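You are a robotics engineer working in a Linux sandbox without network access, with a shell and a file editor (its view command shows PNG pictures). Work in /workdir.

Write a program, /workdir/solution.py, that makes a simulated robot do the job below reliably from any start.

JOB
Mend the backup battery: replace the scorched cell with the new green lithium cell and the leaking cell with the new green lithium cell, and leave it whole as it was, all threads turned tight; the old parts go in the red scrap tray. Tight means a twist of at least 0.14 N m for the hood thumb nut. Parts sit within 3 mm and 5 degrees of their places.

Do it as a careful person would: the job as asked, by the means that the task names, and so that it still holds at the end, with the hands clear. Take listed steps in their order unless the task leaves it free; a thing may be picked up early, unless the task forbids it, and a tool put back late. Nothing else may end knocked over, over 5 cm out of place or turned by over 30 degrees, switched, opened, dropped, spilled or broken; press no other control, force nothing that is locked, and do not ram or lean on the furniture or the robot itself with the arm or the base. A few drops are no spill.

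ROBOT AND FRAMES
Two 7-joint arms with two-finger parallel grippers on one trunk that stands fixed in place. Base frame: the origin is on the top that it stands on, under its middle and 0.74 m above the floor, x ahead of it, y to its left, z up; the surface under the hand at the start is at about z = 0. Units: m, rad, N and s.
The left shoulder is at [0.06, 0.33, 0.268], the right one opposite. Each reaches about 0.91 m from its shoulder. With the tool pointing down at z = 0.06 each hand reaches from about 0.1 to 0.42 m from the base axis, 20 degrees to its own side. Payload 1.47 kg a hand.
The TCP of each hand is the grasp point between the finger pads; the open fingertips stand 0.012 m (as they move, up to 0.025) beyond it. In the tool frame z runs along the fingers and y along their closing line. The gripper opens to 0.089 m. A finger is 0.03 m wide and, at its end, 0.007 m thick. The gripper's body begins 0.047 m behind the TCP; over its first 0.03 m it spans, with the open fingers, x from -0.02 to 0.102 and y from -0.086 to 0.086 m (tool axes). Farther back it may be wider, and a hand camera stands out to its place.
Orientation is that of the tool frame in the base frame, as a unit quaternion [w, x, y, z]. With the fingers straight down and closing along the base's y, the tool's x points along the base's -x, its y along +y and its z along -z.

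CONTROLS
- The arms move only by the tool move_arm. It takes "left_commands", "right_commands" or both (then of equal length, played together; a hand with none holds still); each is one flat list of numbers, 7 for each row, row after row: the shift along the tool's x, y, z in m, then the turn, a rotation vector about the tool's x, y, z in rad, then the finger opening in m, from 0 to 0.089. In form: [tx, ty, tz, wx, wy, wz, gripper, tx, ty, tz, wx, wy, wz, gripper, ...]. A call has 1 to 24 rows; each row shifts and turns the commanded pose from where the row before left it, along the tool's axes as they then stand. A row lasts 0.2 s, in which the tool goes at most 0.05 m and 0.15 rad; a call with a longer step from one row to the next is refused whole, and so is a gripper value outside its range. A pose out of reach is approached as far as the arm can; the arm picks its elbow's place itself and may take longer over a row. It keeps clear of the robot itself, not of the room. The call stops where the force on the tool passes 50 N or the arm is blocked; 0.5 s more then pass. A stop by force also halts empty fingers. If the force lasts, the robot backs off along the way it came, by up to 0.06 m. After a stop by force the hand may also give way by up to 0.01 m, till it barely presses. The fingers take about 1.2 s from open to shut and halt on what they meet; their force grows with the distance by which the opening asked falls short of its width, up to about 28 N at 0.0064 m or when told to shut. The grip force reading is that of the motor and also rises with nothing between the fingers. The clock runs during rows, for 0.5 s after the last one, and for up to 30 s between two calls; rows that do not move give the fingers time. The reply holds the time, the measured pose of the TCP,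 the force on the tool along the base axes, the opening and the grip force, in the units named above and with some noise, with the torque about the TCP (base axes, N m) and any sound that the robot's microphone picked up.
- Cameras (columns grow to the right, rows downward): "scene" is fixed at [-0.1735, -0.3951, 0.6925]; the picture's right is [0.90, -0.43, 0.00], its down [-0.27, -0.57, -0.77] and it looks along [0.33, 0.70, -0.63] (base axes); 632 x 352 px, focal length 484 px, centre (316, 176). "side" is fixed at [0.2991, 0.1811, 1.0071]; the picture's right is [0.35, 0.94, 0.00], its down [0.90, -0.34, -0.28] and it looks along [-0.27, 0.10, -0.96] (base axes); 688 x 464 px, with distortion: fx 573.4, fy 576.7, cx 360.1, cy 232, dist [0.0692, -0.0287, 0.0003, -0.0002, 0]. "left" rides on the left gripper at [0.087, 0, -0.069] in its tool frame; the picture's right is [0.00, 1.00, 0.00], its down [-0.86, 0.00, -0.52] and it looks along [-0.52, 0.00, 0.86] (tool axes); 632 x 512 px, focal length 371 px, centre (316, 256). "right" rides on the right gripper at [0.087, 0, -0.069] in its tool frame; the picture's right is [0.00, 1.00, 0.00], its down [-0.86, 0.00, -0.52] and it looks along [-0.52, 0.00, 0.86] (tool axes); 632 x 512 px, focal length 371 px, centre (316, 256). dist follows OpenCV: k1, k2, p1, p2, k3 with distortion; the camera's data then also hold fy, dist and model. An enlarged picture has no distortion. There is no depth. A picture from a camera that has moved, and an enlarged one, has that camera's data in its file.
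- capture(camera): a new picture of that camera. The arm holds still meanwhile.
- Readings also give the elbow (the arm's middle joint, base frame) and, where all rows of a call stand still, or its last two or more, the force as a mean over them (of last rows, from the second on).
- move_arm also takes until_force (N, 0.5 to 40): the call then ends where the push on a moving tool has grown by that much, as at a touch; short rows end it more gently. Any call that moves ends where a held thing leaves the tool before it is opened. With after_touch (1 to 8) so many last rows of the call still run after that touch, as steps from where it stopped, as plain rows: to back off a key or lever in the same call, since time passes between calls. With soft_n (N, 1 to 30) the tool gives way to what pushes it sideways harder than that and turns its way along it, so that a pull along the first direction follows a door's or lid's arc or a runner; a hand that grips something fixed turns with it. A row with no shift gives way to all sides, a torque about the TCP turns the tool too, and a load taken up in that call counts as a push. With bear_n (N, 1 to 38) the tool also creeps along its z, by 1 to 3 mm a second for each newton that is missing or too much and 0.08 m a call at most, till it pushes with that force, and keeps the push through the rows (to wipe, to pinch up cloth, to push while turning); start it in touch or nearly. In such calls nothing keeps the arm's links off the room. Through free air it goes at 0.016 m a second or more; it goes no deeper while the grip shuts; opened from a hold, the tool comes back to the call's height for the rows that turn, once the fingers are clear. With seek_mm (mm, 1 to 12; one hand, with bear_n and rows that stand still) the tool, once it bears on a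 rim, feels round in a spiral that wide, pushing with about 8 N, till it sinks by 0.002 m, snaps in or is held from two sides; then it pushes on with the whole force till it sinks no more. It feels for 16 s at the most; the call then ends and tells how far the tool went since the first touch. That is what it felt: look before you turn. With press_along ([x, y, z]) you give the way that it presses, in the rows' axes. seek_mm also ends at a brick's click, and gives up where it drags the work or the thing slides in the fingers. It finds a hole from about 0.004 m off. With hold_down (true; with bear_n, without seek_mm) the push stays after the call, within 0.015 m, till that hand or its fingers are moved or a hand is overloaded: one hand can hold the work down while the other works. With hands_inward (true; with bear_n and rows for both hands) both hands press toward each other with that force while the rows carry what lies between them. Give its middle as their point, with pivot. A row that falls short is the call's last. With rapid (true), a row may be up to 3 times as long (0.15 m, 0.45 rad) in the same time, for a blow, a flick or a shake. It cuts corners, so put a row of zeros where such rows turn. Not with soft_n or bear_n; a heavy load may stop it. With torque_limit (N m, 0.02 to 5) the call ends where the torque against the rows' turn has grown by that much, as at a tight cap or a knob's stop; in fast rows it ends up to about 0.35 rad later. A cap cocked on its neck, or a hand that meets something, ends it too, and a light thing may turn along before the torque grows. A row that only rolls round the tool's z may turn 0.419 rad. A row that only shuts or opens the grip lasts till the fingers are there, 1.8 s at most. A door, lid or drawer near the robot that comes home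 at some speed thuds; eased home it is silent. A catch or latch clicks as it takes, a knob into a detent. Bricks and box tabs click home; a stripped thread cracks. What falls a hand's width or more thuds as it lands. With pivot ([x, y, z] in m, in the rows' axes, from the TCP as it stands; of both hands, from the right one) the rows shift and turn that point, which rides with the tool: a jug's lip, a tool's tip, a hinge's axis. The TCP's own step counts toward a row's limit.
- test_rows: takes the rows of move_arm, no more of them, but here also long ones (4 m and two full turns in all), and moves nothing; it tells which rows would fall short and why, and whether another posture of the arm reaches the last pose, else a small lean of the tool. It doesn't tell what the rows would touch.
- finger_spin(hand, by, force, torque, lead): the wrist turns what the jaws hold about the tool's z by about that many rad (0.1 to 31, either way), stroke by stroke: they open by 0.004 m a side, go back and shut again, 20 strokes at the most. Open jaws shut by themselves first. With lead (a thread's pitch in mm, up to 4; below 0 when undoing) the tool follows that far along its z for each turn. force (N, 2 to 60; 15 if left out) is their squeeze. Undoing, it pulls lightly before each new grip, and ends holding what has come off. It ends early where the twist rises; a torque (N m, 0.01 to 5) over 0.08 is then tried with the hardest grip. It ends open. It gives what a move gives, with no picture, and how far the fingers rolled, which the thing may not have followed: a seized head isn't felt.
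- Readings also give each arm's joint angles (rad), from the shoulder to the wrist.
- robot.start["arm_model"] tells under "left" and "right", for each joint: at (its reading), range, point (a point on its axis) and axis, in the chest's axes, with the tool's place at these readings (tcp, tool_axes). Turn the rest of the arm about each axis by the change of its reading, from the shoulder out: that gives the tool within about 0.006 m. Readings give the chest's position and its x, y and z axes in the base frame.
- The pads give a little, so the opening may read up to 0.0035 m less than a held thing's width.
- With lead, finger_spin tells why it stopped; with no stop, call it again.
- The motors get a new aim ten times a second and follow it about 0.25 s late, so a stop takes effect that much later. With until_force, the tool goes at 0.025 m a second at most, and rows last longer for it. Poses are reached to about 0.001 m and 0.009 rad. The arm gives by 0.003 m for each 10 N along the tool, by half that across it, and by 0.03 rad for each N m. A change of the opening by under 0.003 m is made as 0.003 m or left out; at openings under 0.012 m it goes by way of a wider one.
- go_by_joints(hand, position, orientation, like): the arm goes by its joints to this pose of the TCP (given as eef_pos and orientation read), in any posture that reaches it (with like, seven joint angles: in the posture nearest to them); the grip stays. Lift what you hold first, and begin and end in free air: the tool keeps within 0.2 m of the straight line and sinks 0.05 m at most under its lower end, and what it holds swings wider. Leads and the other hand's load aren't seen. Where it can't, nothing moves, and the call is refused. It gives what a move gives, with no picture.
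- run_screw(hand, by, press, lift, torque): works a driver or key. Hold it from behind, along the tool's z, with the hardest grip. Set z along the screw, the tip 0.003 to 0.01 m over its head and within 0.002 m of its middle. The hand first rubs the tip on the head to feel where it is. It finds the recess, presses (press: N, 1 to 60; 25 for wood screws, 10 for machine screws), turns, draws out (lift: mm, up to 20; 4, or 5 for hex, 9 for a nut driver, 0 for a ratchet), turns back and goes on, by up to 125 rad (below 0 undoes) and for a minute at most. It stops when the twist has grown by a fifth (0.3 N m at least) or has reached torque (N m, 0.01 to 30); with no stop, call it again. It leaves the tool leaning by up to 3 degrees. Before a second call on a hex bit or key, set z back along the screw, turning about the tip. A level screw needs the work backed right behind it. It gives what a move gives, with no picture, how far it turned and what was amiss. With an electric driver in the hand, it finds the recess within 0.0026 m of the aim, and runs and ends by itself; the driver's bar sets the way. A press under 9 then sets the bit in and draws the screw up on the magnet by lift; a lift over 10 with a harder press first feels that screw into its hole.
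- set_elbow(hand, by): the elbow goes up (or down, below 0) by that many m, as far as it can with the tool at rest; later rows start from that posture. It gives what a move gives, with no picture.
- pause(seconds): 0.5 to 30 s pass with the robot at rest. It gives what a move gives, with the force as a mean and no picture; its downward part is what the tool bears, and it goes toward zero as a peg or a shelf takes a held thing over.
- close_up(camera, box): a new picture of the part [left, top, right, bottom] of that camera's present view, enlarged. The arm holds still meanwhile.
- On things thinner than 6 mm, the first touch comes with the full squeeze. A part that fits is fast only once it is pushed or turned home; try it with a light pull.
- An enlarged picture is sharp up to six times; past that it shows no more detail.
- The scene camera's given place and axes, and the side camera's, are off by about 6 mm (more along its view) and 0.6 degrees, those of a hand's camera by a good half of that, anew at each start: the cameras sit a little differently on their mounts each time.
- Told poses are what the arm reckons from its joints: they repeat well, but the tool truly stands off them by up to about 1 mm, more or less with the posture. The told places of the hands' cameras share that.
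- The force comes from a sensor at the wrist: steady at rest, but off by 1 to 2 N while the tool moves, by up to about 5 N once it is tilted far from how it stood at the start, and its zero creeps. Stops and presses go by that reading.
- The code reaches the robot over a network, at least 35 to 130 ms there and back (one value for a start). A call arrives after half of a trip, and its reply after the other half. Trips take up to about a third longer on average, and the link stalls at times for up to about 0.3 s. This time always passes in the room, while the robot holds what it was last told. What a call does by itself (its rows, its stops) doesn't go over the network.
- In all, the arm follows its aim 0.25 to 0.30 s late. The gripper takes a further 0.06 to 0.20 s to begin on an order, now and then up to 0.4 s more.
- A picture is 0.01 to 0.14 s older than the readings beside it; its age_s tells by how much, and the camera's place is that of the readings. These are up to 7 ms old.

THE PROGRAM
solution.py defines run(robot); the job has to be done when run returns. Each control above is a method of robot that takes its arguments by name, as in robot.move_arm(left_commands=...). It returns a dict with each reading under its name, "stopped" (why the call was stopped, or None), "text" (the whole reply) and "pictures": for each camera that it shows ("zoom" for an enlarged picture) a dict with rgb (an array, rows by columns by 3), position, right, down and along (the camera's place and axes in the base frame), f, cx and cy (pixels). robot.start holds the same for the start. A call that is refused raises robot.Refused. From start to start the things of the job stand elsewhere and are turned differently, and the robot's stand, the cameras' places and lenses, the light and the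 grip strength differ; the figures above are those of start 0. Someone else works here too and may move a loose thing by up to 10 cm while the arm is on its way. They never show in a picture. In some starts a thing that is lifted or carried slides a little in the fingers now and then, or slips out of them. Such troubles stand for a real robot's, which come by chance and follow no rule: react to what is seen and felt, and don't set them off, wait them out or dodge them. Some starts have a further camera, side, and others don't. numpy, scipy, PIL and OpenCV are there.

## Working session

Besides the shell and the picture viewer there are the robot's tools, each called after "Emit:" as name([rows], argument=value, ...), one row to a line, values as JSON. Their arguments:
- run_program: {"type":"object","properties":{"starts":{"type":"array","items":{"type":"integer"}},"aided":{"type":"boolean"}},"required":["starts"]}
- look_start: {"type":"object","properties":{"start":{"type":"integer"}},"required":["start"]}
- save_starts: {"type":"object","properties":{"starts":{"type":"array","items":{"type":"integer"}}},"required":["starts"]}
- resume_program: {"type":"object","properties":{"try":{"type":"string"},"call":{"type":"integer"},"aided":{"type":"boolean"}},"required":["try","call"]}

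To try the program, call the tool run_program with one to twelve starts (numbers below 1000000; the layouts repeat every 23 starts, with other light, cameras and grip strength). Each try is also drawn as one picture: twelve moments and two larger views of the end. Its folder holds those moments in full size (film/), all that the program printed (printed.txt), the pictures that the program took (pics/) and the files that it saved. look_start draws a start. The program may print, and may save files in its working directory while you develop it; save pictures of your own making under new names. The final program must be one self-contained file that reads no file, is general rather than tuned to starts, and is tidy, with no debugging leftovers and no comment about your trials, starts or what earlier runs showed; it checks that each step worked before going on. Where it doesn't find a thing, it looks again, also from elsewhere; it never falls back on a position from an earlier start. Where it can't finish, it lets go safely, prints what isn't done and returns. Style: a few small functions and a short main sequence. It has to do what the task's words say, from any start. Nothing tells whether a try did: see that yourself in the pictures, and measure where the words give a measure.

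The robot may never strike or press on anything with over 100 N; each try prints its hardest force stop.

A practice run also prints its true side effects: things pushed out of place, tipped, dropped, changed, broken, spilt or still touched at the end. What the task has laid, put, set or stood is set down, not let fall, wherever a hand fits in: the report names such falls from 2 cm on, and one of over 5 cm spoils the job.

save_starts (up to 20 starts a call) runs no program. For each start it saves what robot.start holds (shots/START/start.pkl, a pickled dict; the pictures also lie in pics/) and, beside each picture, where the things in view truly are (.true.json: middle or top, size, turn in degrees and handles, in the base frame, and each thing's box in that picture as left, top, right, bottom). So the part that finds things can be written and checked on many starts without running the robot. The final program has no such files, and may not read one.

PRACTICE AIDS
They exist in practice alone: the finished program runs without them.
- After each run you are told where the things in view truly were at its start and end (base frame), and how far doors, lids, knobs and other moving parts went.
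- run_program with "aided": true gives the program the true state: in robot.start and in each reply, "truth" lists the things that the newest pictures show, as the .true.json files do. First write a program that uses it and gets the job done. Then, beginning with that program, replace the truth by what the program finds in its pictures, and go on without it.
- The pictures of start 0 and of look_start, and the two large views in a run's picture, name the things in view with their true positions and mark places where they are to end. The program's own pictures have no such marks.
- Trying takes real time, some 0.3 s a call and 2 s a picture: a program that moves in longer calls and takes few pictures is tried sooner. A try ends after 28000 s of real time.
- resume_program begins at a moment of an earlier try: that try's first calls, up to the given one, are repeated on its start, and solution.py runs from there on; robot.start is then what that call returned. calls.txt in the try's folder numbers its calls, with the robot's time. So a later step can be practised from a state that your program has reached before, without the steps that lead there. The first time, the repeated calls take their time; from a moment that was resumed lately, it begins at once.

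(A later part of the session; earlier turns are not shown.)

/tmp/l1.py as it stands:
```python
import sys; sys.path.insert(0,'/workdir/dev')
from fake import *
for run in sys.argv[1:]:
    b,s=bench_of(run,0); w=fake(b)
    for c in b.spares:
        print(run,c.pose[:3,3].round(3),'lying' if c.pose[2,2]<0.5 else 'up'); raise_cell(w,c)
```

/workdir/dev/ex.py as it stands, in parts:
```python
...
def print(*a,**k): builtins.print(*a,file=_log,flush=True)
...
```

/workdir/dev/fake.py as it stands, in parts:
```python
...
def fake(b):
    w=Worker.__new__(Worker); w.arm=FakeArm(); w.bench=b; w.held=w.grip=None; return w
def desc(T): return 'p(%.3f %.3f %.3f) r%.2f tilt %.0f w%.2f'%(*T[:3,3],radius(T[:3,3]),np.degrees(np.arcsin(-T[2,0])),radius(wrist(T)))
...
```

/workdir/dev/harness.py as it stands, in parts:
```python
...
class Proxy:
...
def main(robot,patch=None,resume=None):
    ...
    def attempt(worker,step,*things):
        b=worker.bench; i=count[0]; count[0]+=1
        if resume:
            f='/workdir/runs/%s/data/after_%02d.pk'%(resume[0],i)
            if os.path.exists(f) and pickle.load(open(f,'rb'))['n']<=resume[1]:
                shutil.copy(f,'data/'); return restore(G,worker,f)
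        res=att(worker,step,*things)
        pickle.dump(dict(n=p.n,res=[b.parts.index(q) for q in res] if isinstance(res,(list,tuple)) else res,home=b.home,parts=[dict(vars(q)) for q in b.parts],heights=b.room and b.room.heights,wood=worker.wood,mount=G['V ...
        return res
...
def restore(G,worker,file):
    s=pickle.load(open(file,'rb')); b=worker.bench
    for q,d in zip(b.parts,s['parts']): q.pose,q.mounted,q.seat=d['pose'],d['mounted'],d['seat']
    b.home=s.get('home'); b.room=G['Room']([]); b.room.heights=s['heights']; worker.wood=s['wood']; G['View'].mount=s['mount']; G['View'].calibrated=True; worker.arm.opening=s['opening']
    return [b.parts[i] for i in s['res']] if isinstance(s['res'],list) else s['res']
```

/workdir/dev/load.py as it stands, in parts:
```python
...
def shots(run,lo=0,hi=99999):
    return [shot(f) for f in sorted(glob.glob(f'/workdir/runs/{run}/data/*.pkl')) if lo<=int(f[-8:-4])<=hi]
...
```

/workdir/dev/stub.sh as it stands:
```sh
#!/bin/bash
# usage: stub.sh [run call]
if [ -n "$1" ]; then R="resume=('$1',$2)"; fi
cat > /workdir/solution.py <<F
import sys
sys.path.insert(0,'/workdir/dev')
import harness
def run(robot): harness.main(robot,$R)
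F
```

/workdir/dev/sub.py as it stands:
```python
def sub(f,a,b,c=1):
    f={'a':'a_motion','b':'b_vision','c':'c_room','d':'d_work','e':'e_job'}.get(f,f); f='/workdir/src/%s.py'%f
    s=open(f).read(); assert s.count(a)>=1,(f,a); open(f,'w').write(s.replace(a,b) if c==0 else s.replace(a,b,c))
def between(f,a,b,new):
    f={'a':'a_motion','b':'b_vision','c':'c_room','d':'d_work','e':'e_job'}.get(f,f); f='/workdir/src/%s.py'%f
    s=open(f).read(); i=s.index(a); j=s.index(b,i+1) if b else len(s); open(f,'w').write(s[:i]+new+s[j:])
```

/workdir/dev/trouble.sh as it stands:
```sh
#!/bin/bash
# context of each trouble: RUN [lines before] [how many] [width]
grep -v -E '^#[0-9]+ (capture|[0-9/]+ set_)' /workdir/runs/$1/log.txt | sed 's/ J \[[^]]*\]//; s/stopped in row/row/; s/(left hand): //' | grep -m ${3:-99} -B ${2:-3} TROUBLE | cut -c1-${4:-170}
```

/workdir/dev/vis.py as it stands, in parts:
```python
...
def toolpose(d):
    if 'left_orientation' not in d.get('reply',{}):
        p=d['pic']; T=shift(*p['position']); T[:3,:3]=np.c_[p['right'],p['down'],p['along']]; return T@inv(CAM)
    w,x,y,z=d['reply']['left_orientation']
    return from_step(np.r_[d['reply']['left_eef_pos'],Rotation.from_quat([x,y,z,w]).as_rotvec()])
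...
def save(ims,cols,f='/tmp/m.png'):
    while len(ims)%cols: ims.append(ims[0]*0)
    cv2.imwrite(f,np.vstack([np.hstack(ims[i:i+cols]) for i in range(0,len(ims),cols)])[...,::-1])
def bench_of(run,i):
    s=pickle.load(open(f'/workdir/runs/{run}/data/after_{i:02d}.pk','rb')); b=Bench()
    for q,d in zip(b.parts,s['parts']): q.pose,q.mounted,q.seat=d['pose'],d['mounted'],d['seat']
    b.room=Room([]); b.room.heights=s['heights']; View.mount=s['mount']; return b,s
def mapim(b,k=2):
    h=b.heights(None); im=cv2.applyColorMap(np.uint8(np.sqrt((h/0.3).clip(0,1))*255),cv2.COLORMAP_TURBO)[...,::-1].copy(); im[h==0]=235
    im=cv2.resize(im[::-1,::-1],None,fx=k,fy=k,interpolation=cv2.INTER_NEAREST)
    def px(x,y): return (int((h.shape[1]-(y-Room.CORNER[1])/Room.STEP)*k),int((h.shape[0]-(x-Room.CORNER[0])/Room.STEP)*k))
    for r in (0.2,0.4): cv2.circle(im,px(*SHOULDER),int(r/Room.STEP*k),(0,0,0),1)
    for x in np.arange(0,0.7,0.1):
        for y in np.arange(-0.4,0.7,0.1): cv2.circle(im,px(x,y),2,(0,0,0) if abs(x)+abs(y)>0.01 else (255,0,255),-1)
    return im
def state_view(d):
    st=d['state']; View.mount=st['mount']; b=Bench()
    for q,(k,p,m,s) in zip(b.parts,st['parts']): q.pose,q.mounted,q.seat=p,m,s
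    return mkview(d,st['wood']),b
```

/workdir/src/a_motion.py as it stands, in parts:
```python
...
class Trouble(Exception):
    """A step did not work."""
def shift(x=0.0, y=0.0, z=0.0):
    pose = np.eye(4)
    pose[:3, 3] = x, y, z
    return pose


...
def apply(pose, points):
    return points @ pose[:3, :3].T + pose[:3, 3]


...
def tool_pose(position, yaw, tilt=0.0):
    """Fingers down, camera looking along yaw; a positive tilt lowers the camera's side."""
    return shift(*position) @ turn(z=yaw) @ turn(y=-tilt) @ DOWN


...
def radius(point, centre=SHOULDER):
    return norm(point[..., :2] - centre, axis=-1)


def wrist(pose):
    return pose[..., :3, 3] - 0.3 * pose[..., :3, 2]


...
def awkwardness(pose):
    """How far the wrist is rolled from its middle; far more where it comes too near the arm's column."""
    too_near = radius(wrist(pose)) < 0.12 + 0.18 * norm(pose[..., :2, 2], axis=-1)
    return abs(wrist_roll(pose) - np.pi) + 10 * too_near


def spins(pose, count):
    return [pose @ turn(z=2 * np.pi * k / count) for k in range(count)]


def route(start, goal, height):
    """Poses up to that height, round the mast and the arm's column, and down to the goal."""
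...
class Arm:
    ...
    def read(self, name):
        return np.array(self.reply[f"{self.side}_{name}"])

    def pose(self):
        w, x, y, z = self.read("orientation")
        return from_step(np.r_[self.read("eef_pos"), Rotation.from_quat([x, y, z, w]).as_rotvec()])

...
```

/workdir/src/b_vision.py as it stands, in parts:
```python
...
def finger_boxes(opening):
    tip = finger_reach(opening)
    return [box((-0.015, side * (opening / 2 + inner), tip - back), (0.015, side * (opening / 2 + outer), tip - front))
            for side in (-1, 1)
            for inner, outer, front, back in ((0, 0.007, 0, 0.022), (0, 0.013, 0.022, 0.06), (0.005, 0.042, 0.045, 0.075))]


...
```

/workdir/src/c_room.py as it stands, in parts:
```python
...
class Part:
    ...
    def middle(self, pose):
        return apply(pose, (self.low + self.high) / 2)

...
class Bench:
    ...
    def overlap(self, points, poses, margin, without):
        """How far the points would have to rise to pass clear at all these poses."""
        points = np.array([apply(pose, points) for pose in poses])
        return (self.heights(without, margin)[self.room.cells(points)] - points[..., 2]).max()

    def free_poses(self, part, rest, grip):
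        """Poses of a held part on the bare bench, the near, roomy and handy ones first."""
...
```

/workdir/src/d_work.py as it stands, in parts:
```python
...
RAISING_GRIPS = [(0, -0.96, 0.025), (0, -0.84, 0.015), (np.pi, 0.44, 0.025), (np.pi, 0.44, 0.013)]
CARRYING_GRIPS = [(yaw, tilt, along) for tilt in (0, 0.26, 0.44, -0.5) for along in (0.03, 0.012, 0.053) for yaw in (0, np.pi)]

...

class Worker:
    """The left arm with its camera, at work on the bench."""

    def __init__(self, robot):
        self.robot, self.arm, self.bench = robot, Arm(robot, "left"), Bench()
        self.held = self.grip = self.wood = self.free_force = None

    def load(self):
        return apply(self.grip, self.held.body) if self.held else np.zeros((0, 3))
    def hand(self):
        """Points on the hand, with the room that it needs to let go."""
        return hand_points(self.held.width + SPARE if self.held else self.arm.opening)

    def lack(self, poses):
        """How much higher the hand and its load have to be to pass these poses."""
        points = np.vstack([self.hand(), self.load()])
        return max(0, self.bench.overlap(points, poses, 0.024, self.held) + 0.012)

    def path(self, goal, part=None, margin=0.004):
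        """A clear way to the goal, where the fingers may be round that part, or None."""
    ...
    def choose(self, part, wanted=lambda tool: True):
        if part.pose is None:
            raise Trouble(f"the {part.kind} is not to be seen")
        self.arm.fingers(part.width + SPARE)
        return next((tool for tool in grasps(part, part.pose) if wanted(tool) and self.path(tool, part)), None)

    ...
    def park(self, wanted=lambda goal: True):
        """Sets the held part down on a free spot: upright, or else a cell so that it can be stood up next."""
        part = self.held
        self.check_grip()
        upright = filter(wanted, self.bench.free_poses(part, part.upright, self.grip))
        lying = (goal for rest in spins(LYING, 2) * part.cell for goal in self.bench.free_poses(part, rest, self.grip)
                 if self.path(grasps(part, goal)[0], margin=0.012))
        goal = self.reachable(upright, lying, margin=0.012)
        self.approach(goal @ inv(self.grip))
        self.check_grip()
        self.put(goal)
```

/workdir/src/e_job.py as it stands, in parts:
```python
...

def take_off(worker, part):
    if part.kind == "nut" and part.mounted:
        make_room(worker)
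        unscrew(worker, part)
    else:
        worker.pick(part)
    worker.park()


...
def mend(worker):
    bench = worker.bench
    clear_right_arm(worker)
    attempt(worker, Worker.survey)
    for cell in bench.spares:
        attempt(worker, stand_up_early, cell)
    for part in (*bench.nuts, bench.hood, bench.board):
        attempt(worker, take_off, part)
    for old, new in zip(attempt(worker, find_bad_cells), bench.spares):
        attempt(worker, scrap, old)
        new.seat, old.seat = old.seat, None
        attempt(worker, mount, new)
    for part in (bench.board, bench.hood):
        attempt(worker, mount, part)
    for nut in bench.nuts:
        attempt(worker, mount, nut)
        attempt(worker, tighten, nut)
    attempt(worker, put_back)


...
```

```bash
cd /workdir; cat > /tmp/p4.py <<'E'
from sub import *
between('d','CARRYING_GRIPS = ','class Worker','''CARRYING_GRIPS = list(itertools.product((0, np.pi), (0, 0.13, -0.13, 0.28, -0.28, 0.44, -0.5), np.arange(0.002, 0.065, 0.0075)))


def lying_grasps(pose, grips):
    heading = np.arctan2(pose[1, 2], pose[0, 2])
    return [tool_pose(apply(pose, np.array([0, 0, -along])), heading + yaw, tilt) @ shift(z=-PAD) for yaw, tilt, along in grips]


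def off_the_bench(part, tool):
    return shift(z=max(0, 0.002 - apply(tool, np.vstack(finger_boxes(part.width)))[:, 2].min())) @ tool


def grasps(part, pose):
    """Tool poses that hold the part at that pose, the plainest first."""
    def strain(tool):
        return tool[2, 2] + 5 * radius(tool[:3, 3], part.middle(pose)[:2]) + 5 * max(0, 0.22 - radius(wrist(tool))) + 0.03 * awkwardness(tool)

    if part.cell and pose[2, 2] < 0.7:
        tools = lying_grasps(pose, RAISING_GRIPS) + sorted(lying_grasps(pose, CARRYING_GRIPS), key=strain)
    else:
        frames = spins(pose, 12 if part.round and not (part.cell and part.mounted) else 2)
        edge = 0.006 if part.round else 0.02 * (part.kind == "battery")
        tools = [tool for tilt, along in ((0, 0), (0, edge), (0, -edge), (0.26, 0), (0.52, 0), (0.52, edge), (-0.52, -edge))
                 for tool in sorted((frame @ tool_pose((0, 0, part.hold), 0, tilt) @ shift(along, 0, -PAD) for frame in frames),
                                    key=awkwardness)]
    return [off_the_bench(part, tool) for tool in tools]


''')
sub('d','if self.path(grasps(part, goal)[0], margin=0.012))','if self.path(off_the_bench(part, lying_grasps(goal, RAISING_GRIPS)[0]), margin=0.012))')
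sub('e','''def take_off(''','''def next_spare(worker):
    for cell in sorted(worker.bench.spares, key=lambda cell: cell.pose is None or cell.pose[2, 2] < 0.7):
        if cell.seat is None and worker.choose(cell) is not None:
            return cell
    raise Trouble("no new cell is within reach")


def take_off(''')
sub('e','''    for cell in bench.spares:
        attempt(worker, stand_up_early, cell)''','''    for cell in bench.spares * 2:
        attempt(worker, stand_up_early, cell)''')
sub('e','''    for old, new in zip(attempt(worker, find_bad_cells), bench.spares):
        attempt(worker, scrap, old)
''','''    for old in attempt(worker, find_bad_cells):
        attempt(worker, scrap, old)
        new = attempt(worker, next_spare)
''')
E
PYTHONPATH=dev python3 /tmp/p4.py
python3 - <<'E'
s=open('/workdir/dev/harness.py').read()
s=s.replace("res=[b.parts.index(q) for q in res] if isinstance(res,(list,tuple)) else res,","res=[b.parts.index(q) for q in res] if isinstance(res,(list,tuple)) else (res and b.parts.index(res)),")
s=s.replace("if isinstance(s['res'],list) else s['res']","if isinstance(s['res'],list) else (s['res'] and b.parts[s['res']])")
open('/workdir/dev/harness.py','w').write(s)
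E
cd dev; python3 /tmp/l1.py 024_start5 026_start6 027_start7 028_start15 028_start16 028_start17 028_start18 025_start22
```

```text
024_start5 [0.22  0.272 0.065] up
024_start5 [0.302 0.3   0.008] lying
     grasp p(0.255 0.306 0.027) r0.20 tilt -0 w0.20 [-0.3 -0.6  0.8  3.2  0.8  0.6 -0.5]
     put   p(0.262 0.186 0.028) r0.25 tilt -0 w0.25 lying [ 0.  -0.3  0.8  3.   0.6  0.4 -1.4]
      4.2s 9
     grasp p(0.258 0.153 0.029) r0.27 tilt -55 w0.45 [-0.6 -2.   1.7  2.2  1.   1.9  1.6]
     put   p(0.258 0.117 0.051) r0.29 tilt 35 w0.42 up [-0.7 -0.6  1.8  2.5  0.2  1.  -0.9]
      0.5s 13
026_start6 [0.227 0.385 0.065] up
026_start6 [0.089 0.526 0.009] lying
     grasp p(0.115 0.516 0.030) r0.19 tilt 16 w0.22 [-1.5 -0.4  0.   3.1  0.5  0.6  0.8]
     put   p(0.072 0.568 0.031) r0.24 tilt 16 w0.26 lying [-1.3 -0.3 -0.1  3.  -0.6  0.5 -0.9]
      0.6s 6
     grasp p(0.087 0.568 0.029) r0.24 tilt -55 w0.36 [-2.5 -1.   1.9  2.7  0.4  0.9  2. ]
     put   p(0.124 0.568 0.051) r0.25 tilt 35 w0.33 up [-1.3 -0.1  0.3  2.8 -0.6  0.9 -0.5]
      0.5s 10
027_start7 [0.139 0.492 0.064] up
027_start7 [0.285 0.448 0.008] lying
     no grasp
028_start15 [0.118 0.245 0.008] lying
     grasp p(0.148 0.251 0.031) r0.12 tilt 25 w0.22 [-0.5 -0.9  1.2  3.1  1.   1.4 -0.2]
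     there is no place for the new cell
      21.4s 32
028_start15 [0.258 0.423 0.009] lying
     grasp p(0.250 0.394 0.029) r0.20 tilt 7 w0.22 [-1.3 -0.8  1.2  3.   1.1  0.9  0.2]
     put   p(0.272 0.458 0.030) r0.25 tilt 7 w0.23 lying [-1.  -0.4  0.7  3.1  0.3  0.3 -2.1]
      0.7s 37
     grasp p(0.274 0.441 0.029) r0.24 tilt -55 w0.28 [-0.8 -1.9  2.1  2.8  1.3  1.4  1.2]
     put   p(0.294 0.407 0.051) r0.25 tilt 35 w0.33 up [-1.2 -0.5  1.4  2.8 -0.   0.8 -0.9]
      0.6s 41
028_start16 [0.17  0.361 0.071] up
     grasp p(0.174 0.362 0.073) r0.12 tilt 15 w0.19 [-0.8 -1.1  0.7  3.2  0.6  1.3 -0.3]
     put   p(0.300 0.352 0.068) r0.24 tilt 15 w0.32 up [-1.  -0.5  1.   2.8  0.5  1.  -0.4]
      0.2s 8
028_start16 [0.271 0.448 0.008] lying
     grasp p(0.244 0.435 0.029) r0.21 tilt 7 w0.25 [-1.2 -0.4  0.9  3.   0.6  0.6 -0.4]
     put   p(0.225 0.530 0.031) r0.26 tilt 7 w0.25 lying [-1.2 -0.3  0.5  3.   0.   0.3 -1.9]
      2.6s 14
     grasp p(0.232 0.515 0.029) r0.25 tilt -55 w0.28 [-1.3 -1.6  2.1  2.8  1.1  1.   1.3]
     put   p(0.251 0.495 0.051) r0.25 tilt 35 w0.32 up [-1.4 -0.2  1.1  2.8 -0.4  0.8 -0.7]
      0.7s 18
028_start17 [0.163 0.213 0.009] lying
     no grasp
028_start17 [0.249 0.258 0.009] lying
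     grasp p(0.235 0.308 0.029) r0.18 tilt -7 w0.19 [-0.6 -1.6  1.6  3.1  1.4  1.6  1.3]
     there is no place for the new cell
      17.1s 14
028_start18 [0.237 0.473 0.066] up
028_start18 [0.08  0.465 0.009] lying
     grasp p(0.111 0.462 0.031) r0.14 tilt -29 w0.23 [-1.5 -0.8  1.3  3.1  0.6  0.9  2. ]
     put   p(0.283 0.580 0.032) r0.33 tilt -29 w0.44 lying [-2.5 -0.7  1.9  2.4  0.5  0.9  2. ]
      8.9s 72
     grasp p(0.265 0.582 0.029) r0.32 tilt -55 w0.28 [ 0.2 -0.9 -1.9  2.9  0.5  0.2 -2.2]
     put   p(0.261 0.565 0.051) r0.31 tilt 35 w0.33 up [-0.7 -0.   0.2  2.7 -0.9  0.8 -0.7]
      0.9s 76Traceback (most recent call last):
  File "/tmp/l1.py", line 4, in <module>
    b,s=bench_of(run,0); w=fake(b)
        ~~~~~~~~^^^^^^^
  File "/workdir/dev/vis.py", line 36, in bench_of
    s=pickle.load(open(f'/workdir/runs/{run}/data/after_{i:02d}.pk','rb')); b=Bench()
                  ~~~~^^^^^^^^^^^^^^^^^^^^^^^^^^^^^^^^^^^^^^^^^^^^^^^^^^^
FileNotFoundError: [Errno 2] No such file or directory: '/workdir/runs/025_start22/data/after_00.pk'
```

```bash
cd /workdir; dev/stub.sh; cat solution.py
```

```text
import sys
sys.path.insert(0,'/workdir/dev')
import harness
def run(robot): harness.main(robot,)
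```

Emit:
run_program(starts=[5,6,8,16,17,18], aided=true)

```text
start 5: the program ran to its end; ended at 553 s after 382 calls; force stops 0; side effects: none; picture: runs/029_start5/film.png
truly, at the start (base frame, m): backup battery base middle [0.145, 0.067, 0.054], turned -86.0 degrees; green lithium cell middle [0.271, 0.304, 0.009], turned -97.0 degrees; green lithium cell middle [0.221, 0.272, 0.033], turned 22.0 degrees; grey battery hood middle [0.145, 0.067, 0.082], turned -86.0 degrees; hood thumb nut middle [0.14, 0.141, 0.1], turned -86.0 degrees; hood thumb nut middle [0.15, -0.006, 0.1], turned -86.0 degrees; scorched cell middle [0.144, 0.082, 0.043], turned -86.0 degrees; leaking cell middle [0.148, 0.022, 0.043], turned -86.0 degrees; red scrap tray top [0.16, -0.132, 0.004], turned 101.0 degrees; battery leaflet middle [0.415, 0.077, 0.133], turned -99.0 degrees; blue cloth middle [0.431, 0.425, 0.022], its own corners [[0.35, 0.464, 0.009], [0.375, 0.434, 0.001], [0.477, 0.326, 0.001], [0.423, 0.507, 0.006]], 21% lying open; six pole terminal middle [0.188, 0.202, 0.011], turned -92.0 degrees; new cell holder middle [0.198, 0.361, 0.01], turned -87.0 degrees; red scrap tray middle [0.16, -0.132, 0.014], turned -79.0 degrees; teal t-shirt middle [0.479, -0.283, 0.035], its own corners (two of the hem, then the upper outer ends) [[0.56, -0.288, 0.002], [0.484, -0.306, 0.001], [0.463, -0.185, 0.001], [0.54, -0.356, 0.003]], the middle of its top edge [0.387, -0.231, 0.002], 17% lying open
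truly, at the end (base frame, m): backup battery base middle [0.145, 0.067, 0.054], turned -86.0 degrees; green lithium cell middle [0.272, 0.447, 0.033], turned 114.0 degrees; green lithium cell middle [0.221, 0.272, 0.033], turned 22.0 degrees; grey battery hood middle [0.145, 0.067, 0.083], turned -86.0 degrees; hood thumb nut middle [0.248, 0.16, 0.007], turned 91.0 degrees; hood thumb nut middle [0.15, -0.007, 0.105], turned 97.0 degrees; scorched cell middle [0.144, 0.082, 0.043], turned -86.0 degrees; leaking cell middle [0.148, 0.022, 0.043], turned -86.0 degrees; red scrap tray top [0.16, -0.132, 0.004], turned 101.0 degrees; folded teal t-shirt middle [0.293, -0.511, 0.031], turned -89.0 degrees; red scrap tray middle [0.16, -0.132, 0.014], turned -79.0 degrees; folded teal t-shirt middle [0.301, -0.506, 0.01], turned -91.0 degrees; battery leaflet middle [0.415, 0.077, 0.133], turned -99.0 degrees; relay box middle [0.228, -0.298, 0.013], turned -90.0 degrees; purple gel jar middle [0.048, -0.198, 0.023], turned -11.0 degrees; teal t-shirt middle [0.479, -0.283, 0.035], its own corners (two of the hem, then the upper outer ends) [[0.56, -0.288, 0.002], [0.484, -0.306, 0.001], [0.463, -0.185, 0.001], [0.54, -0.356, 0.003]], the middle of its top edge [0.387, -0.231, 0.002], 17% lying open
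take off nut: there is no place for the nut
take off nut: there is no place for the nut
take off nut: there is no place for the nut
take off nut: there is no place for the nut
take off nut: there is no place for the nut
take off nut: there is no place for the nut
take off nut: there is no place for the nut
take off nut: there is no place for the nut
Not done: 'take off nut' and the steps after it.

start 6: the program ran to its end; ended at 1436 s after 1135 calls; force stops 0; side effects: none; picture: runs/029_start6/film.png
truly, at the start (base frame, m): backup battery base middle [0.259, 0.248, 0.054], turned -92.0 degrees; green lithium cell middle [0.261, 0.293, 0.043], turned -92.0 degrees; green lithium cell middle [0.119, 0.514, 0.009], turned 68.0 degrees; green lithium cell middle [0.259, 0.233, 0.043], turned -92.0 degrees; green lithium cell middle [0.227, 0.385, 0.033], turned -119.0 degrees; red contact board middle [0.259, 0.248, 0.083], turned -92.0 degrees; grey battery hood middle [0.259, 0.248, 0.082], turned -92.0 degrees; hood thumb nut middle [0.262, 0.322, 0.1], turned -92.0 degrees; hood thumb nut middle [0.257, 0.174, 0.1], turned -92.0 degrees; scorched cell middle [0.26, 0.263, 0.043], turned -92.0 degrees; leaking cell middle [0.258, 0.203, 0.043], turned -92.0 degrees; red scrap tray top [0.25, 0.061, 0.004], turned -102.0 degrees; battery leaflet middle [0.482, 0.2, 0.133], turned -96.0 degrees; blue cloth middle [0.43, 0.525, 0.022], its own corners [[0.35, 0.565, 0.009], [0.375, 0.535, 0.001], [0.477, 0.426, 0.001], [0.423, 0.607, 0.006]], 21% lying open; teal t-shirt middle [0.479, -0.183, 0.035], its own corners (two of the hem, then the upper outer ends) [[0.56, -0.187, 0.002], [0.484, -0.206, 0.001], [0.463, -0.084, 0.001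], [0.54, -0.256, 0.003]], the middle of its top edge [0.387, -0.13, 0.002], 17% lying open; new cell holder middle [0.169, 0.439, 0.01], turned -107.0 degrees
truly, at the end (base frame, m): backup battery base middle [0.258, 0.251, 0.054], turned -91.0 degrees; green lithium cell middle [0.259, 0.296, 0.043], turned -91.0 degrees; green lithium cell middle [0.259, 0.266, 0.043], turned -16.0 degrees; green lithium cell middle [0.258, 0.236, 0.043], turned -91.0 degrees; green lithium cell middle [0.257, 0.206, 0.043], turned 136.0 degrees; red contact board middle [0.258, 0.251, 0.083], turned -91.0 degrees; grey battery hood middle [0.258, 0.251, 0.082], turned -91.0 degrees; hood thumb nut middle [0.259, 0.325, 0.1], turned 87.0 degrees; hood thumb nut middle [0.257, 0.177, 0.1], turned 43.0 degrees; scorched cell middle [0.226, 0.064, 0.037], turned -90.0 degrees; leaking cell middle [0.246, 0.041, 0.037], turned -60.0 degrees; red scrap tray top [0.25, 0.061, 0.004], turned -102.0 degrees; six pole terminal middle [0.188, 0.302, 0.011], turned -92.0 degrees; folded teal t-shirt middle [0.293, -0.411, 0.031], turned -89.0 degrees; folded teal t-shirt middle [0.301, -0.406, 0.01], turned -91.0 degrees; new cell holder middle [0.169, 0.439, 0.01], turned -107.0 degrees
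stand up early new cell: the new cell cannot be stood up
The battery is mended.

start 8: the program ran to its end; ended at 1207 s after 1074 calls; force stops 0; side effects: none; picture: runs/029_start8/film.png
truly, at the start (base frame, m): backup battery base middle [0.286, 0.42, 0.054], turned -79.0 degrees; green lithium cell middle [0.277, 0.464, 0.043], turned -79.0 degrees; green lithium cell middle [0.153, 0.492, 0.033], turned 146.0 degrees; green lithium cell middle [0.289, 0.405, 0.043], turned -79.0 degrees; green lithium cell middle [0.181, 0.372, 0.039], turned -134.0 degrees; red contact board middle [0.286, 0.42, 0.083], turned -79.0 degrees; grey battery hood middle [0.286, 0.42, 0.082], turned -79.0 degrees; hood thumb nut middle [0.272, 0.493, 0.1], turned -79.0 degrees; hood thumb nut middle [0.301, 0.347, 0.1], turned -79.0 degrees; scorched cell middle [0.283, 0.435, 0.043], turned -79.0 degrees; leaking cell middle [0.295, 0.376, 0.043], turned -79.0 degrees; red scrap tray top [0.188, 0.007, 0.004], turned 88.0 degrees; battery leaflet middle [0.474, 0.155, 0.133], turned -85.0 degrees; blue cloth middle [0.43, 0.525, 0.022], its own corners [[0.35, 0.565, 0.009], [0.375, 0.535, 0.001], [0.477, 0.426, 0.001], [0.423, 0.607, 0.006]], 21% lying open; teal t-shirt middle [0.479, -0.183, 0.035], its own corners (two of the hem, then the upper outer ends) [[0.56, -0.187, 0.002], [0.484, -0.206, 0.001], [0.463, -0.084, 0.001], [0.54, -0.256, 0.003]], the middle of its top edge [0.387, -0.13, 0.002], 17% lying open; new cell holder middle [0.181, 0.419, 0.01], turned -89.0 degrees
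truly, at the end (base frame, m): backup battery base middle [0.287, 0.424, 0.054], turned -78.0 degrees; green lithium cell middle [0.277, 0.468, 0.043], turned -78.0 degrees; green lithium cell middle [0.297, 0.38, 0.043], turned -169.0 degrees; green lithium cell middle [0.29, 0.41, 0.043], turned -78.0 degrees; green lithium cell middle [0.283, 0.439, 0.043], turned -3.0 degrees; red contact board middle [0.287, 0.425, 0.083], turned -77.0 degrees; grey battery hood middle [0.287, 0.425, 0.082], turned -77.0 degrees; hood thumb nut middle [0.271, 0.496, 0.1], turned 73.0 degrees; hood thumb nut middle [0.303, 0.352, 0.1], turned 82.0 degrees; scorched cell middle [0.189, 0.026, 0.037], turned 90.0 degrees; leaking cell middle [0.213, 0.007, 0.037], turned 120.0 degrees; red scrap tray top [0.188, 0.007, 0.004], turned 88.0 degrees; folded teal t-shirt middle [0.293, -0.411, 0.031], turned -89.0 degrees; battery leaflet middle [0.474, 0.155, 0.133], turned -85.0 degrees; folded teal t-shirt middle [0.301, -0.406, 0.01], turned -91.0 degrees; blue cloth middle [0.43, 0.525, 0.022], its own corners [[0.35, 0.565, 0.009], [0.375, 0.535, 0.001], [0.477, 0.426, 0.001], [0.423, 0.607, 0.006]], 21% lying open
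The battery is mended.

start 16: the program ran to its end; ended at 1293 s after 1004 calls; force stops 0; side effects: none; picture: runs/029_start16/film.png
truly, at the start (base frame, m): backup battery base middle [0.301, 0.161, 0.054], turned -86.0 degrees; green lithium cell middle [0.298, 0.206, 0.043], turned -86.0 degrees; green lithium cell middle [0.171, 0.361, 0.039], turned -110.0 degrees; green lithium cell middle [0.243, 0.435, 0.009], turned 116.0 degrees; red contact board middle [0.301, 0.161, 0.083], turned -86.0 degrees; grey battery hood middle [0.301, 0.161, 0.082], turned -86.0 degrees; hood thumb nut middle [0.296, 0.235, 0.1], turned -86.0 degrees; hood thumb nut middle [0.305, 0.087, 0.1], turned -86.0 degrees; scorched cell middle [0.3, 0.176, 0.043], turned -86.0 degrees; red scrap tray top [0.161, 0.002, 0.004], turned 7.0 degrees; battery leaflet middle [0.521, 0.102, 0.133], turned -89.0 degrees; blue cloth middle [0.43, 0.475, 0.022], its own corners [[0.35, 0.515, 0.009], [0.375, 0.485, 0.001], [0.477, 0.376, 0.001], [0.423, 0.557, 0.006]], 21% lying open; new cell holder middle [0.181, 0.402, 0.01], turned -64.0 degrees; teal t-shirt middle [0.479, -0.233, 0.035], its own corners (two of the hem, then the upper outer ends) [[0.56, -0.237, 0.002], [0.484, -0.256, 0.001], [0.463, -0.134, 0.001], [0.54, -0.306, 0.003]], the middle of its top edge [0.387, -0.18, 0.002], 17% lying open; six pole terminal middle [0.188, 0.252, 0.011], turned -92.0 degrees; red scrap tray middle [0.161, 0.002, 0.014], turned -173.0 degrees
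truly, at the end (base frame, m): backup battery base middle [0.3, 0.161, 0.054], turned -86.0 degrees; green lithium cell middle [0.298, 0.206, 0.043], turned -86.0 degrees; green lithium cell middle [0.299, 0.176, 0.043], turned 168.0 degrees; green lithium cell middle [0.301, 0.146, 0.043], turned -86.0 degrees; green lithium cell middle [0.345, 0.463, 0.009], turned 0.0 degrees; red contact board middle [0.319, -0.032, 0.008], turned -132.0 degrees; grey battery hood middle [0.14, 0.136, 0.012], turned 4.0 degrees; hood thumb nut middle [0.356, 0.316, 0.007], turned 136.0 degrees; hood thumb nut middle [0.272, 0.016, 0.007], turned 35.0 degrees; scorched cell middle [0.157, 0.026, 0.037], turned -90.0 degrees; leaking cell middle [0.18, 0.003, 0.037], turned -60.0 degrees; red scrap tray top [0.161, 0.002, 0.004], turned 7.0 degrees; folded teal t-shirt middle [0.293, -0.461, 0.031], turned -89.0 degrees; folded teal t-shirt middle [0.301, -0.456, 0.01], turned -91.0 degrees; relay box middle [0.228, -0.248, 0.013], turned -90.0 degrees; red scrap tray middle [0.161, 0.002, 0.014], turned -173.0 degrees
stand up early new cell: the new cell is not where it should be
mount new cell: the arm stopped: stopped in row 19 (left hand): the held thing left the tool
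mount new cell: the arm stopped: stopped in row 11 (left hand): the held thing left the tool
mount new cell: the new cell is out of reach
mount new cell: the new cell is out of reach
mount new cell: the new cell is out of reach
mount new cell: the new cell is out of reach
mount new cell: the new cell is out of reach
mount new cell: the new cell is out of reach
Not done: 'mount new cell' and the steps after it.

start 17: the program ran to its end; ended at 280 s after 194 calls; force stops 0; side effects: none; picture: runs/029_start17/film.png
truly, at the start (base frame, m): backup battery base middle [0.288, 0.159, 0.054], turned -91.0 degrees; green lithium cell middle [0.192, 0.228, 0.009], turned 118.0 degrees; green lithium cell middle [0.241, 0.288, 0.009], turned 16.0 degrees; grey battery hood middle [0.288, 0.159, 0.082], turned -91.0 degrees; hood thumb nut middle [0.289, 0.233, 0.1], turned -91.0 degrees; hood thumb nut middle [0.287, 0.085, 0.1], turned -91.0 degrees; red scrap tray top [0.135, -0.041, 0.004], turned -176.0 degrees; battery leaflet middle [0.438, 0.059, 0.133], turned -90.0 degrees; blue cloth middle [0.43, 0.425, 0.022], its own corners [[0.35, 0.465, 0.009], [0.375, 0.435, 0.001], [0.477, 0.326, 0.001], [0.423, 0.507, 0.006]], 21% lying open; teal t-shirt middle [0.479, -0.283, 0.035], its own corners (two of the hem, then the upper outer ends) [[0.56, -0.287, 0.002], [0.484, -0.306, 0.001], [0.463, -0.184, 0.001], [0.54, -0.356, 0.003]], the middle of its top edge [0.387, -0.23, 0.002], 17% lying open; six pole terminal middle [0.192, 0.194, 0.011], turned -95.0 degrees; new cell holder middle [0.209, 0.365, 0.01], turned -74.0 degrees; red scrap tray middle [0.135, -0.041, 0.014], turned 4.0 degrees
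truly, at the end (base frame, m): backup battery base middle [0.288, 0.159, 0.054], turned -91.0 degrees; green lithium cell middle [0.192, 0.228, 0.009], turned 118.0 degrees; green lithium cell middle [0.242, 0.285, 0.009], turned 16.0 degrees; red contact board middle [0.288, 0.159, 0.083], turned -91.0 degrees; grey battery hood middle [0.288, 0.159, 0.082], turned -91.0 degrees; hood thumb nut middle [0.289, 0.233, 0.1], turned -91.0 degrees; hood thumb nut middle [0.287, 0.085, 0.1], turned -91.0 degrees; red scrap tray top [0.135, -0.041, 0.004], turned -176.0 degrees; six pole terminal middle [0.192, 0.194, 0.011], turned -95.0 degrees; folded teal t-shirt middle [0.293, -0.511, 0.031], turned -89.0 degrees; new cell holder middle [0.209, 0.365, 0.01], turned -74.0 degrees; folded teal t-shirt middle [0.302, -0.506, 0.01], turned -91.0 degrees; relay box middle [0.228, -0.298, 0.013], turned -90.0 degrees; battery leaflet middle [0.438, 0.059, 0.133], turned -90.0 degrees; teal t-shirt middle [0.479, -0.283, 0.035], its own corners (two of the hem, then the upper outer ends) [[0.56, -0.287, 0.002], [0.484, -0.306, 0.001], [0.463, -0.184, 0.001], [0.54, -0.356, 0.003]], the middle of its top edge [0.387, -0.23, 0.002], 17% lying open; blue cloth middle [0.43, 0.425, 0.022], its own corners [[0.35, 0.465, 0.009], [0.375, 0.435, 0.001], [0.477, 0.326, 0.001], [0.423, 0.507, 0.006]], 21% lying open
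stand up early new cell: there is no place for the new cell
stand up early new cell: there is no place for the new cell
stand up early new cell: there is no place for the new cell
stand up early new cell: there is no place for the new cell
stand up early new cell: there is no place for the new cell
stand up early new cell: there is no place for the new cell
stand up early new cell: there is no place for the new cell
stand up early new cell: there is no place for the new cell
Not done: 'stand up early new cell' and the steps after it.

start 18: the program ran to its end; ended at 1391 s after 1245 calls; force stops 0; side effects: none; picture: runs/029_start18/film.png
truly, at the start (base frame, m): backup battery base middle [0.111, 0.163, 0.054], turned -114.0 degrees; green lithium cell middle [0.129, 0.204, 0.043], turned -114.0 degrees; green lithium cell middle [0.111, 0.462, 0.009], turned 85.0 degrees; green lithium cell middle [0.105, 0.149, 0.043], turned -114.0 degrees; green lithium cell middle [0.236, 0.473, 0.033], turned 112.0 degrees; red contact board middle [0.111, 0.163, 0.083], turned -114.0 degrees; grey battery hood middle [0.111, 0.163, 0.082], turned -114.0 degrees; hood thumb nut middle [0.141, 0.231, 0.1], turned -114.0 degrees; hood thumb nut middle [0.081, 0.095, 0.1], turned -114.0 degrees; scorched cell middle [0.117, 0.177, 0.043], turned -114.0 degrees; leaking cell middle [0.092, 0.122, 0.043], turned -114.0 degrees; red scrap tray top [0.203, -0.029, 0.004], turned 87.0 degrees; battery leaflet middle [0.464, 0.165, 0.133], turned -94.0 degrees; blue cloth middle [0.43, 0.525, 0.022], its own corners [[0.35, 0.565, 0.009], [0.375, 0.535, 0.001], [0.477, 0.426, 0.001], [0.423, 0.607, 0.006]], 21% lying open; red scrap tray middle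 [0.203, -0.029, 0.014], turned -93.0 degrees; teal t-shirt middle [0.479, -0.183, 0.035], its own corners (two of the hem, then the upper outer ends) [[0.56, -0.187, 0.002], [0.484, -0.206, 0.001], [0.463, -0.084, 0.001], [0.54, -0.256, 0.003]], the middle of its top edge [0.387, -0.13, 0.002], 17% lying open
truly, at the end (base frame, m): backup battery base middle [0.11, 0.163, 0.054], turned -114.0 degrees; green lithium cell middle [0.128, 0.204, 0.043], turned -114.0 degrees; green lithium cell middle [0.092, 0.121, 0.043], turned -129.0 degrees; green lithium cell middle [0.104, 0.149, 0.043], turned -114.0 degrees; green lithium cell middle [0.116, 0.176, 0.043], turned -30.0 degrees; red contact board middle [0.11, 0.162, 0.083], turned -114.0 degrees; grey battery hood middle [0.11, 0.163, 0.082], turned -114.0 degrees; hood thumb nut middle [0.14, 0.231, 0.1], turned 17.0 degrees; hood thumb nut middle [0.08, 0.095, 0.1], turned 32.0 degrees; scorched cell middle [0.204, -0.009, 0.037], turned -90.0 degrees; leaking cell middle [0.229, -0.029, 0.037], turned -60.0 degrees; red scrap tray top [0.203, -0.029, 0.004], turned 87.0 degrees; folded teal t-shirt middle [0.293, -0.411, 0.031], turned -89.0 degrees; folded teal t-shirt middle [0.301, -0.406, 0.01], turned -91.0 degrees; six pole terminal middle [0.188, 0.302, 0.011], turned -92.0 degrees; red scrap tray middle [0.203, -0.029, 0.014], turned -93.0 degrees
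mount nut: the nut is not between the fingers
The battery is mended.
```

```bash
cd /workdir; dev/trouble.sh 029_start5 6 2 260; echo; dev/trouble.sh 029_start17 8 2 260; echo; grep -n -B12 -m1 TROUBLE runs/029_start5/log.txt | cut -c1-220;  grep -n -B8 -m1 TROUBLE runs/029_start17/log.txt | cut -c1-220
```

```text
#348 499/414 move l 4  p [0.1497, -0.0068, 0.1271] F [-0.7, -0.2, -0.3] Tz 0.02 w 0.0315 
#349 500/414 move l 1  p [0.1497, -0.0068, 0.127] F [-0.7, -0.1, -0.3] Tz 0.02 w 0.0315 
#350 501/415 move l 1  p [0.1497, -0.0068, 0.127] F [-0.6, -0.3, -0.3] Tz 0.02 w 0.0205 
#351 502/416 move l 3 {'until_force': 12} p [0.1497, -0.0065, 0.1469] F [-0.4, -0.2, -0.8] Tz 0.01 w 0.0205 
#352 504/417 move l 2  p [0.1496, -0.0064, 0.1467] F [-0.6, -0.4, -0.8] Tz 0.02 w 0.0205 
   grip nut 0.752 0.752 [0.5619 0.5840 -0.6939]
TROUBLE there is no place for the nut 
===== take off nut 1 @353
#354 505/419 move l 1  p [0.1497, -0.0064, 0.1468] F [-0.6, -0.2, -0.7] Tz 0.02 w 0.0205 
#355 507/420 move l 4 {'until_force': 12} p [0.1497, -0.0065, 0.182] F [-0.5, -0.1, -0.9] Tz 0.02 w 0.0205 
   grip nut 0.747 0.747 [0.1650 0.4370 -0.5833]
TROUBLE there is no place for the nut 

#78 126/193 go_b l 0 {'position': [0.24390017263982816, 0.27538082902997796, 0.14195121596097382]} p [0.2435, 0.2755, 0.142] F [0.5, 0.1, -0.5] Tz -0.01 w 0.0341 
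#79 131/195 move l 12 {'until_force': 4} p [0.2436, 0.2747, 0.0289] F [0.4, -0.1, -0.6] Tz 0.0 w 0.0341 
#80 132/195 move l 2  p [0.2437, 0.2748, 0.0291] F [0.4, 0.0, -0.6] Tz 0.0 w 0.0341 
   arrived [-0.60 -0.45 0.01 -2.12 -3.30 2.66]
   between 0.664
#82 133/196 move l 1  p [0.2437, 0.2749, 0.0291] F [0.5, 0.0, -0.5] Tz 0.0 w 0.0177 
#83 135/197 move l 2 {'until_force': 12} p [0.2441, 0.2752, 0.0415] F [0.2, -0.1, -0.8] Tz 0.0 w 0.0177 
   grip new cell 0.585 0.585 [-0.97 -0.11 0.53]
TROUBLE there is no place for the new cell 
===== stand up early new cell 1 @95
#96 148/215 move l 1  p [0.244, 0.2752, 0.0413] F [0.2, -0.2, -0.8] Tz 0.0 w 0.0177 
#97 150/216 move l 4 {'until_force': 12} p [0.2437, 0.2747, 0.0766] F [0.3, -0.2, -0.8] Tz -0.01 w 0.0177 
   grip new cell 0.624 0.624 [-0.87 -0.09 -0.07]
TROUBLE there is no place for the new cell 

333-#343 492/409 move l 8  p [0.1491, -0.0062, 0.1268] F [-0.4, -0.1, -0.2] Tz 0.02 w 0.0315 J [1.2, -0.3, 0.1, 2.6, 0.0, 0.8, -1.3] 
334-#344 493/409 move l 1  p [0.1492, -0.0064, 0.127] F [-0.5, -0.2, -0.3] Tz 0.02 w 0.0315 J [1.2, -0.3, 0.1, 2.6, 0.0, 0.8, -1.3] 
335-#345 494/410 move l 1  p [0.1492, -0.0064, 0.127] F [-0.4, -0.2, -0.2] Tz 0.02 w 0.0205 J [1.2, -0.3, 0.1, 2.6, 0.0, 0.8, -1.3] 
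336-#346 496/413 move l 8  p [0.1501, -0.0066, 0.127] F [-0.4, -0.1, -0.2] Tz 0.02 w 0.0205 J [0.7, -0.3, 0.6, 2.6, 0.2, 0.8, 1.7] 
337-#347 498/413 move l 1  p [0.1501, -0.0066, 0.127] F [-0.5, -0.3, -0.2] Tz 0.02 w 0.0315 J [0.7, -0.3, 0.6, 2.6, 0.2, 0.8, 1.7] 
338-#348 499/414 move l 4  p [0.1497, -0.0068, 0.1271] F [-0.7, -0.2, -0.3] Tz 0.02 w 0.0315 J [1.0, -0.3, 0.3, 2.6, 0.1, 0.8, 0.2] 
339-#349 500/414 move l 1  p [0.1497, -0.0068, 0.127] F [-0.7, -0.1, -0.3] Tz 0.02 w 0.0315 J [1.0, -0.3, 0.3, 2.6, 0.1, 0.8, 0.2] 
340-#350 501/415 move l 1  p [0.1497, -0.0068, 0.127] F [-0.6, -0.3, -0.3] Tz 0.02 w 0.0205 J [1.0, -0.3, 0.3, 2.6, 0.1, 0.8, 0.2] 
341-#351 502/416 move l 3 {'until_force': 12} p [0.1497, -0.0065, 0.1469] F [-0.4, -0.2, -0.8] Tz 0.01 w 0.0205 J [1.0, -0.3, 0.3, 2.6, 0.1, 0.8, 0.2] 
342-#352 504/417 move l 2  p [0.1496, -0.0064, 0.1467] F [-0.6, -0.4, -0.8] Tz 0.02 w 0.0205 J [1.0, -0.3, 0.3, 2.6, 0.1, 0.8, 0.2] 
343-#353 capture
344-   grip nut 0.752 0.752 [0.5619 0.5840 -0.6939]
345:TROUBLE there is no place for the nut 
75-#80 132/195 move l 2  p [0.2437, 0.2748, 0.0291] F [0.4, 0.0, -0.6] Tz 0.0 w 0.0341 J [0.9, -1.5, -1.6, 3.2, -1.5, 1.4, 2.8] 
76-   arrived [-0.60 -0.45 0.01 -2.12 -3.30 2.66]
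77-#81 capture
78-   between 0.664
79-#82 133/196 move l 1  p [0.2437, 0.2749, 0.0291] F [0.5, 0.0, -0.5] Tz 0.0 w 0.0177 J [0.9, -1.5, -1.6, 3.2, -1.5, 1.4, 2.8] 
80-#83 135/197 move l 2 {'until_force': 12} p [0.2441, 0.2752, 0.0415] F [0.2, -0.1, -0.8] Tz 0.0 w 0.0177 J [0.9, -1.7, -1.5, 3.2, -1.5, 1.6, 2.8] 
81-#84 capture
82-   grip new cell 0.585 0.585 [-0.97 -0.11 0.53]
83:TROUBLE there is no place for the new cell 
```

```bash
cd /workdir/dev; cat > /tmp/d1.py <<'E'
import sys; sys.path.insert(0,'/workdir/dev')
from fake import *
run,n,i=sys.argv[1],int(sys.argv[2]),int(sys.argv[3])
b0,s=bench_of(run,i); d=shots(run,n,n)[0]; v,b=state_view(d); b.room=b0.room
w=fake(b); w.arm.aim=toolpose(d); w.arm.q=np.array(d['reply']['left_joint angles']); w.held=b.parts[d['state']['held']]; w.grip=d['state']['grip']
part=w.held
for rest in [part.upright]+spins(LYING,2)*part.cell:
    G=b.free_poses(part,rest,w.grip); print(len(G))
    for g in G[:6]:
        t=g@inv(w.grip); r=route(w.arm.aim,t,w.arm.aim[2,3]); print(desc(t),'ov',b.overlap(w.hand(),[t],0.012,part).round(3),'lack',np.round([w.lack([p]) for p in r[:-1]],2))
save([mapim(b,4)[150:760,100:1100]],1)
E
python3 /tmp/d1.py 029_start5 353 5; python3 /tmp/d1.py 029_start17 84 1
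```

```text
7287
p(0.236 0.004 0.028) r0.37 tilt 0 w0.37 ov 0.046 lack [0. 0. 0.]
p(0.236 0.016 0.028) r0.36 tilt 0 w0.36 ov 0.046 lack [0. 0. 0.]
p(0.236 -0.008 0.028) r0.38 tilt 0 w0.38 ov 0.046 lack [0. 0. 0.]
p(0.236 0.028 0.028) r0.35 tilt 0 w0.35 ov 0.046 lack [0. 0. 0.]
p(0.236 0.004 0.028) r0.37 tilt 0 w0.37 ov 0.046 lack [0. 0. 0.]
p(0.236 0.040 0.028) r0.34 tilt 0 w0.34 ov 0.046 lack [0. 0. 0.]
0
5511
p(0.318 0.312 0.030) r0.26 tilt 8 w0.30 ov 0.047 lack [0.1  0.11 0.11 0.1  0.07]
p(0.318 0.324 0.030) r0.26 tilt 8 w0.30 ov 0.063 lack [0.1  0.11 0.11 0.06 0.07]
p(0.318 0.329 0.030) r0.26 tilt 8 w0.30 ov -0.003 lack [0.1  0.11 0.1  0.1  0.06 0.12]
p(0.309 0.307 0.030) r0.25 tilt 8 w0.28 ov 0.057 lack [0.1  0.11 0.1  0.09]
p(0.321 0.319 0.030) r0.26 tilt 8 w0.29 ov 0.087 lack [0.1  0.11 0.09 0.09]
p(0.330 0.324 0.030) r0.27 tilt 8 w0.31 ov 0.055 lack [0.1  0.11 0.11 0.07 0.07]
0
```

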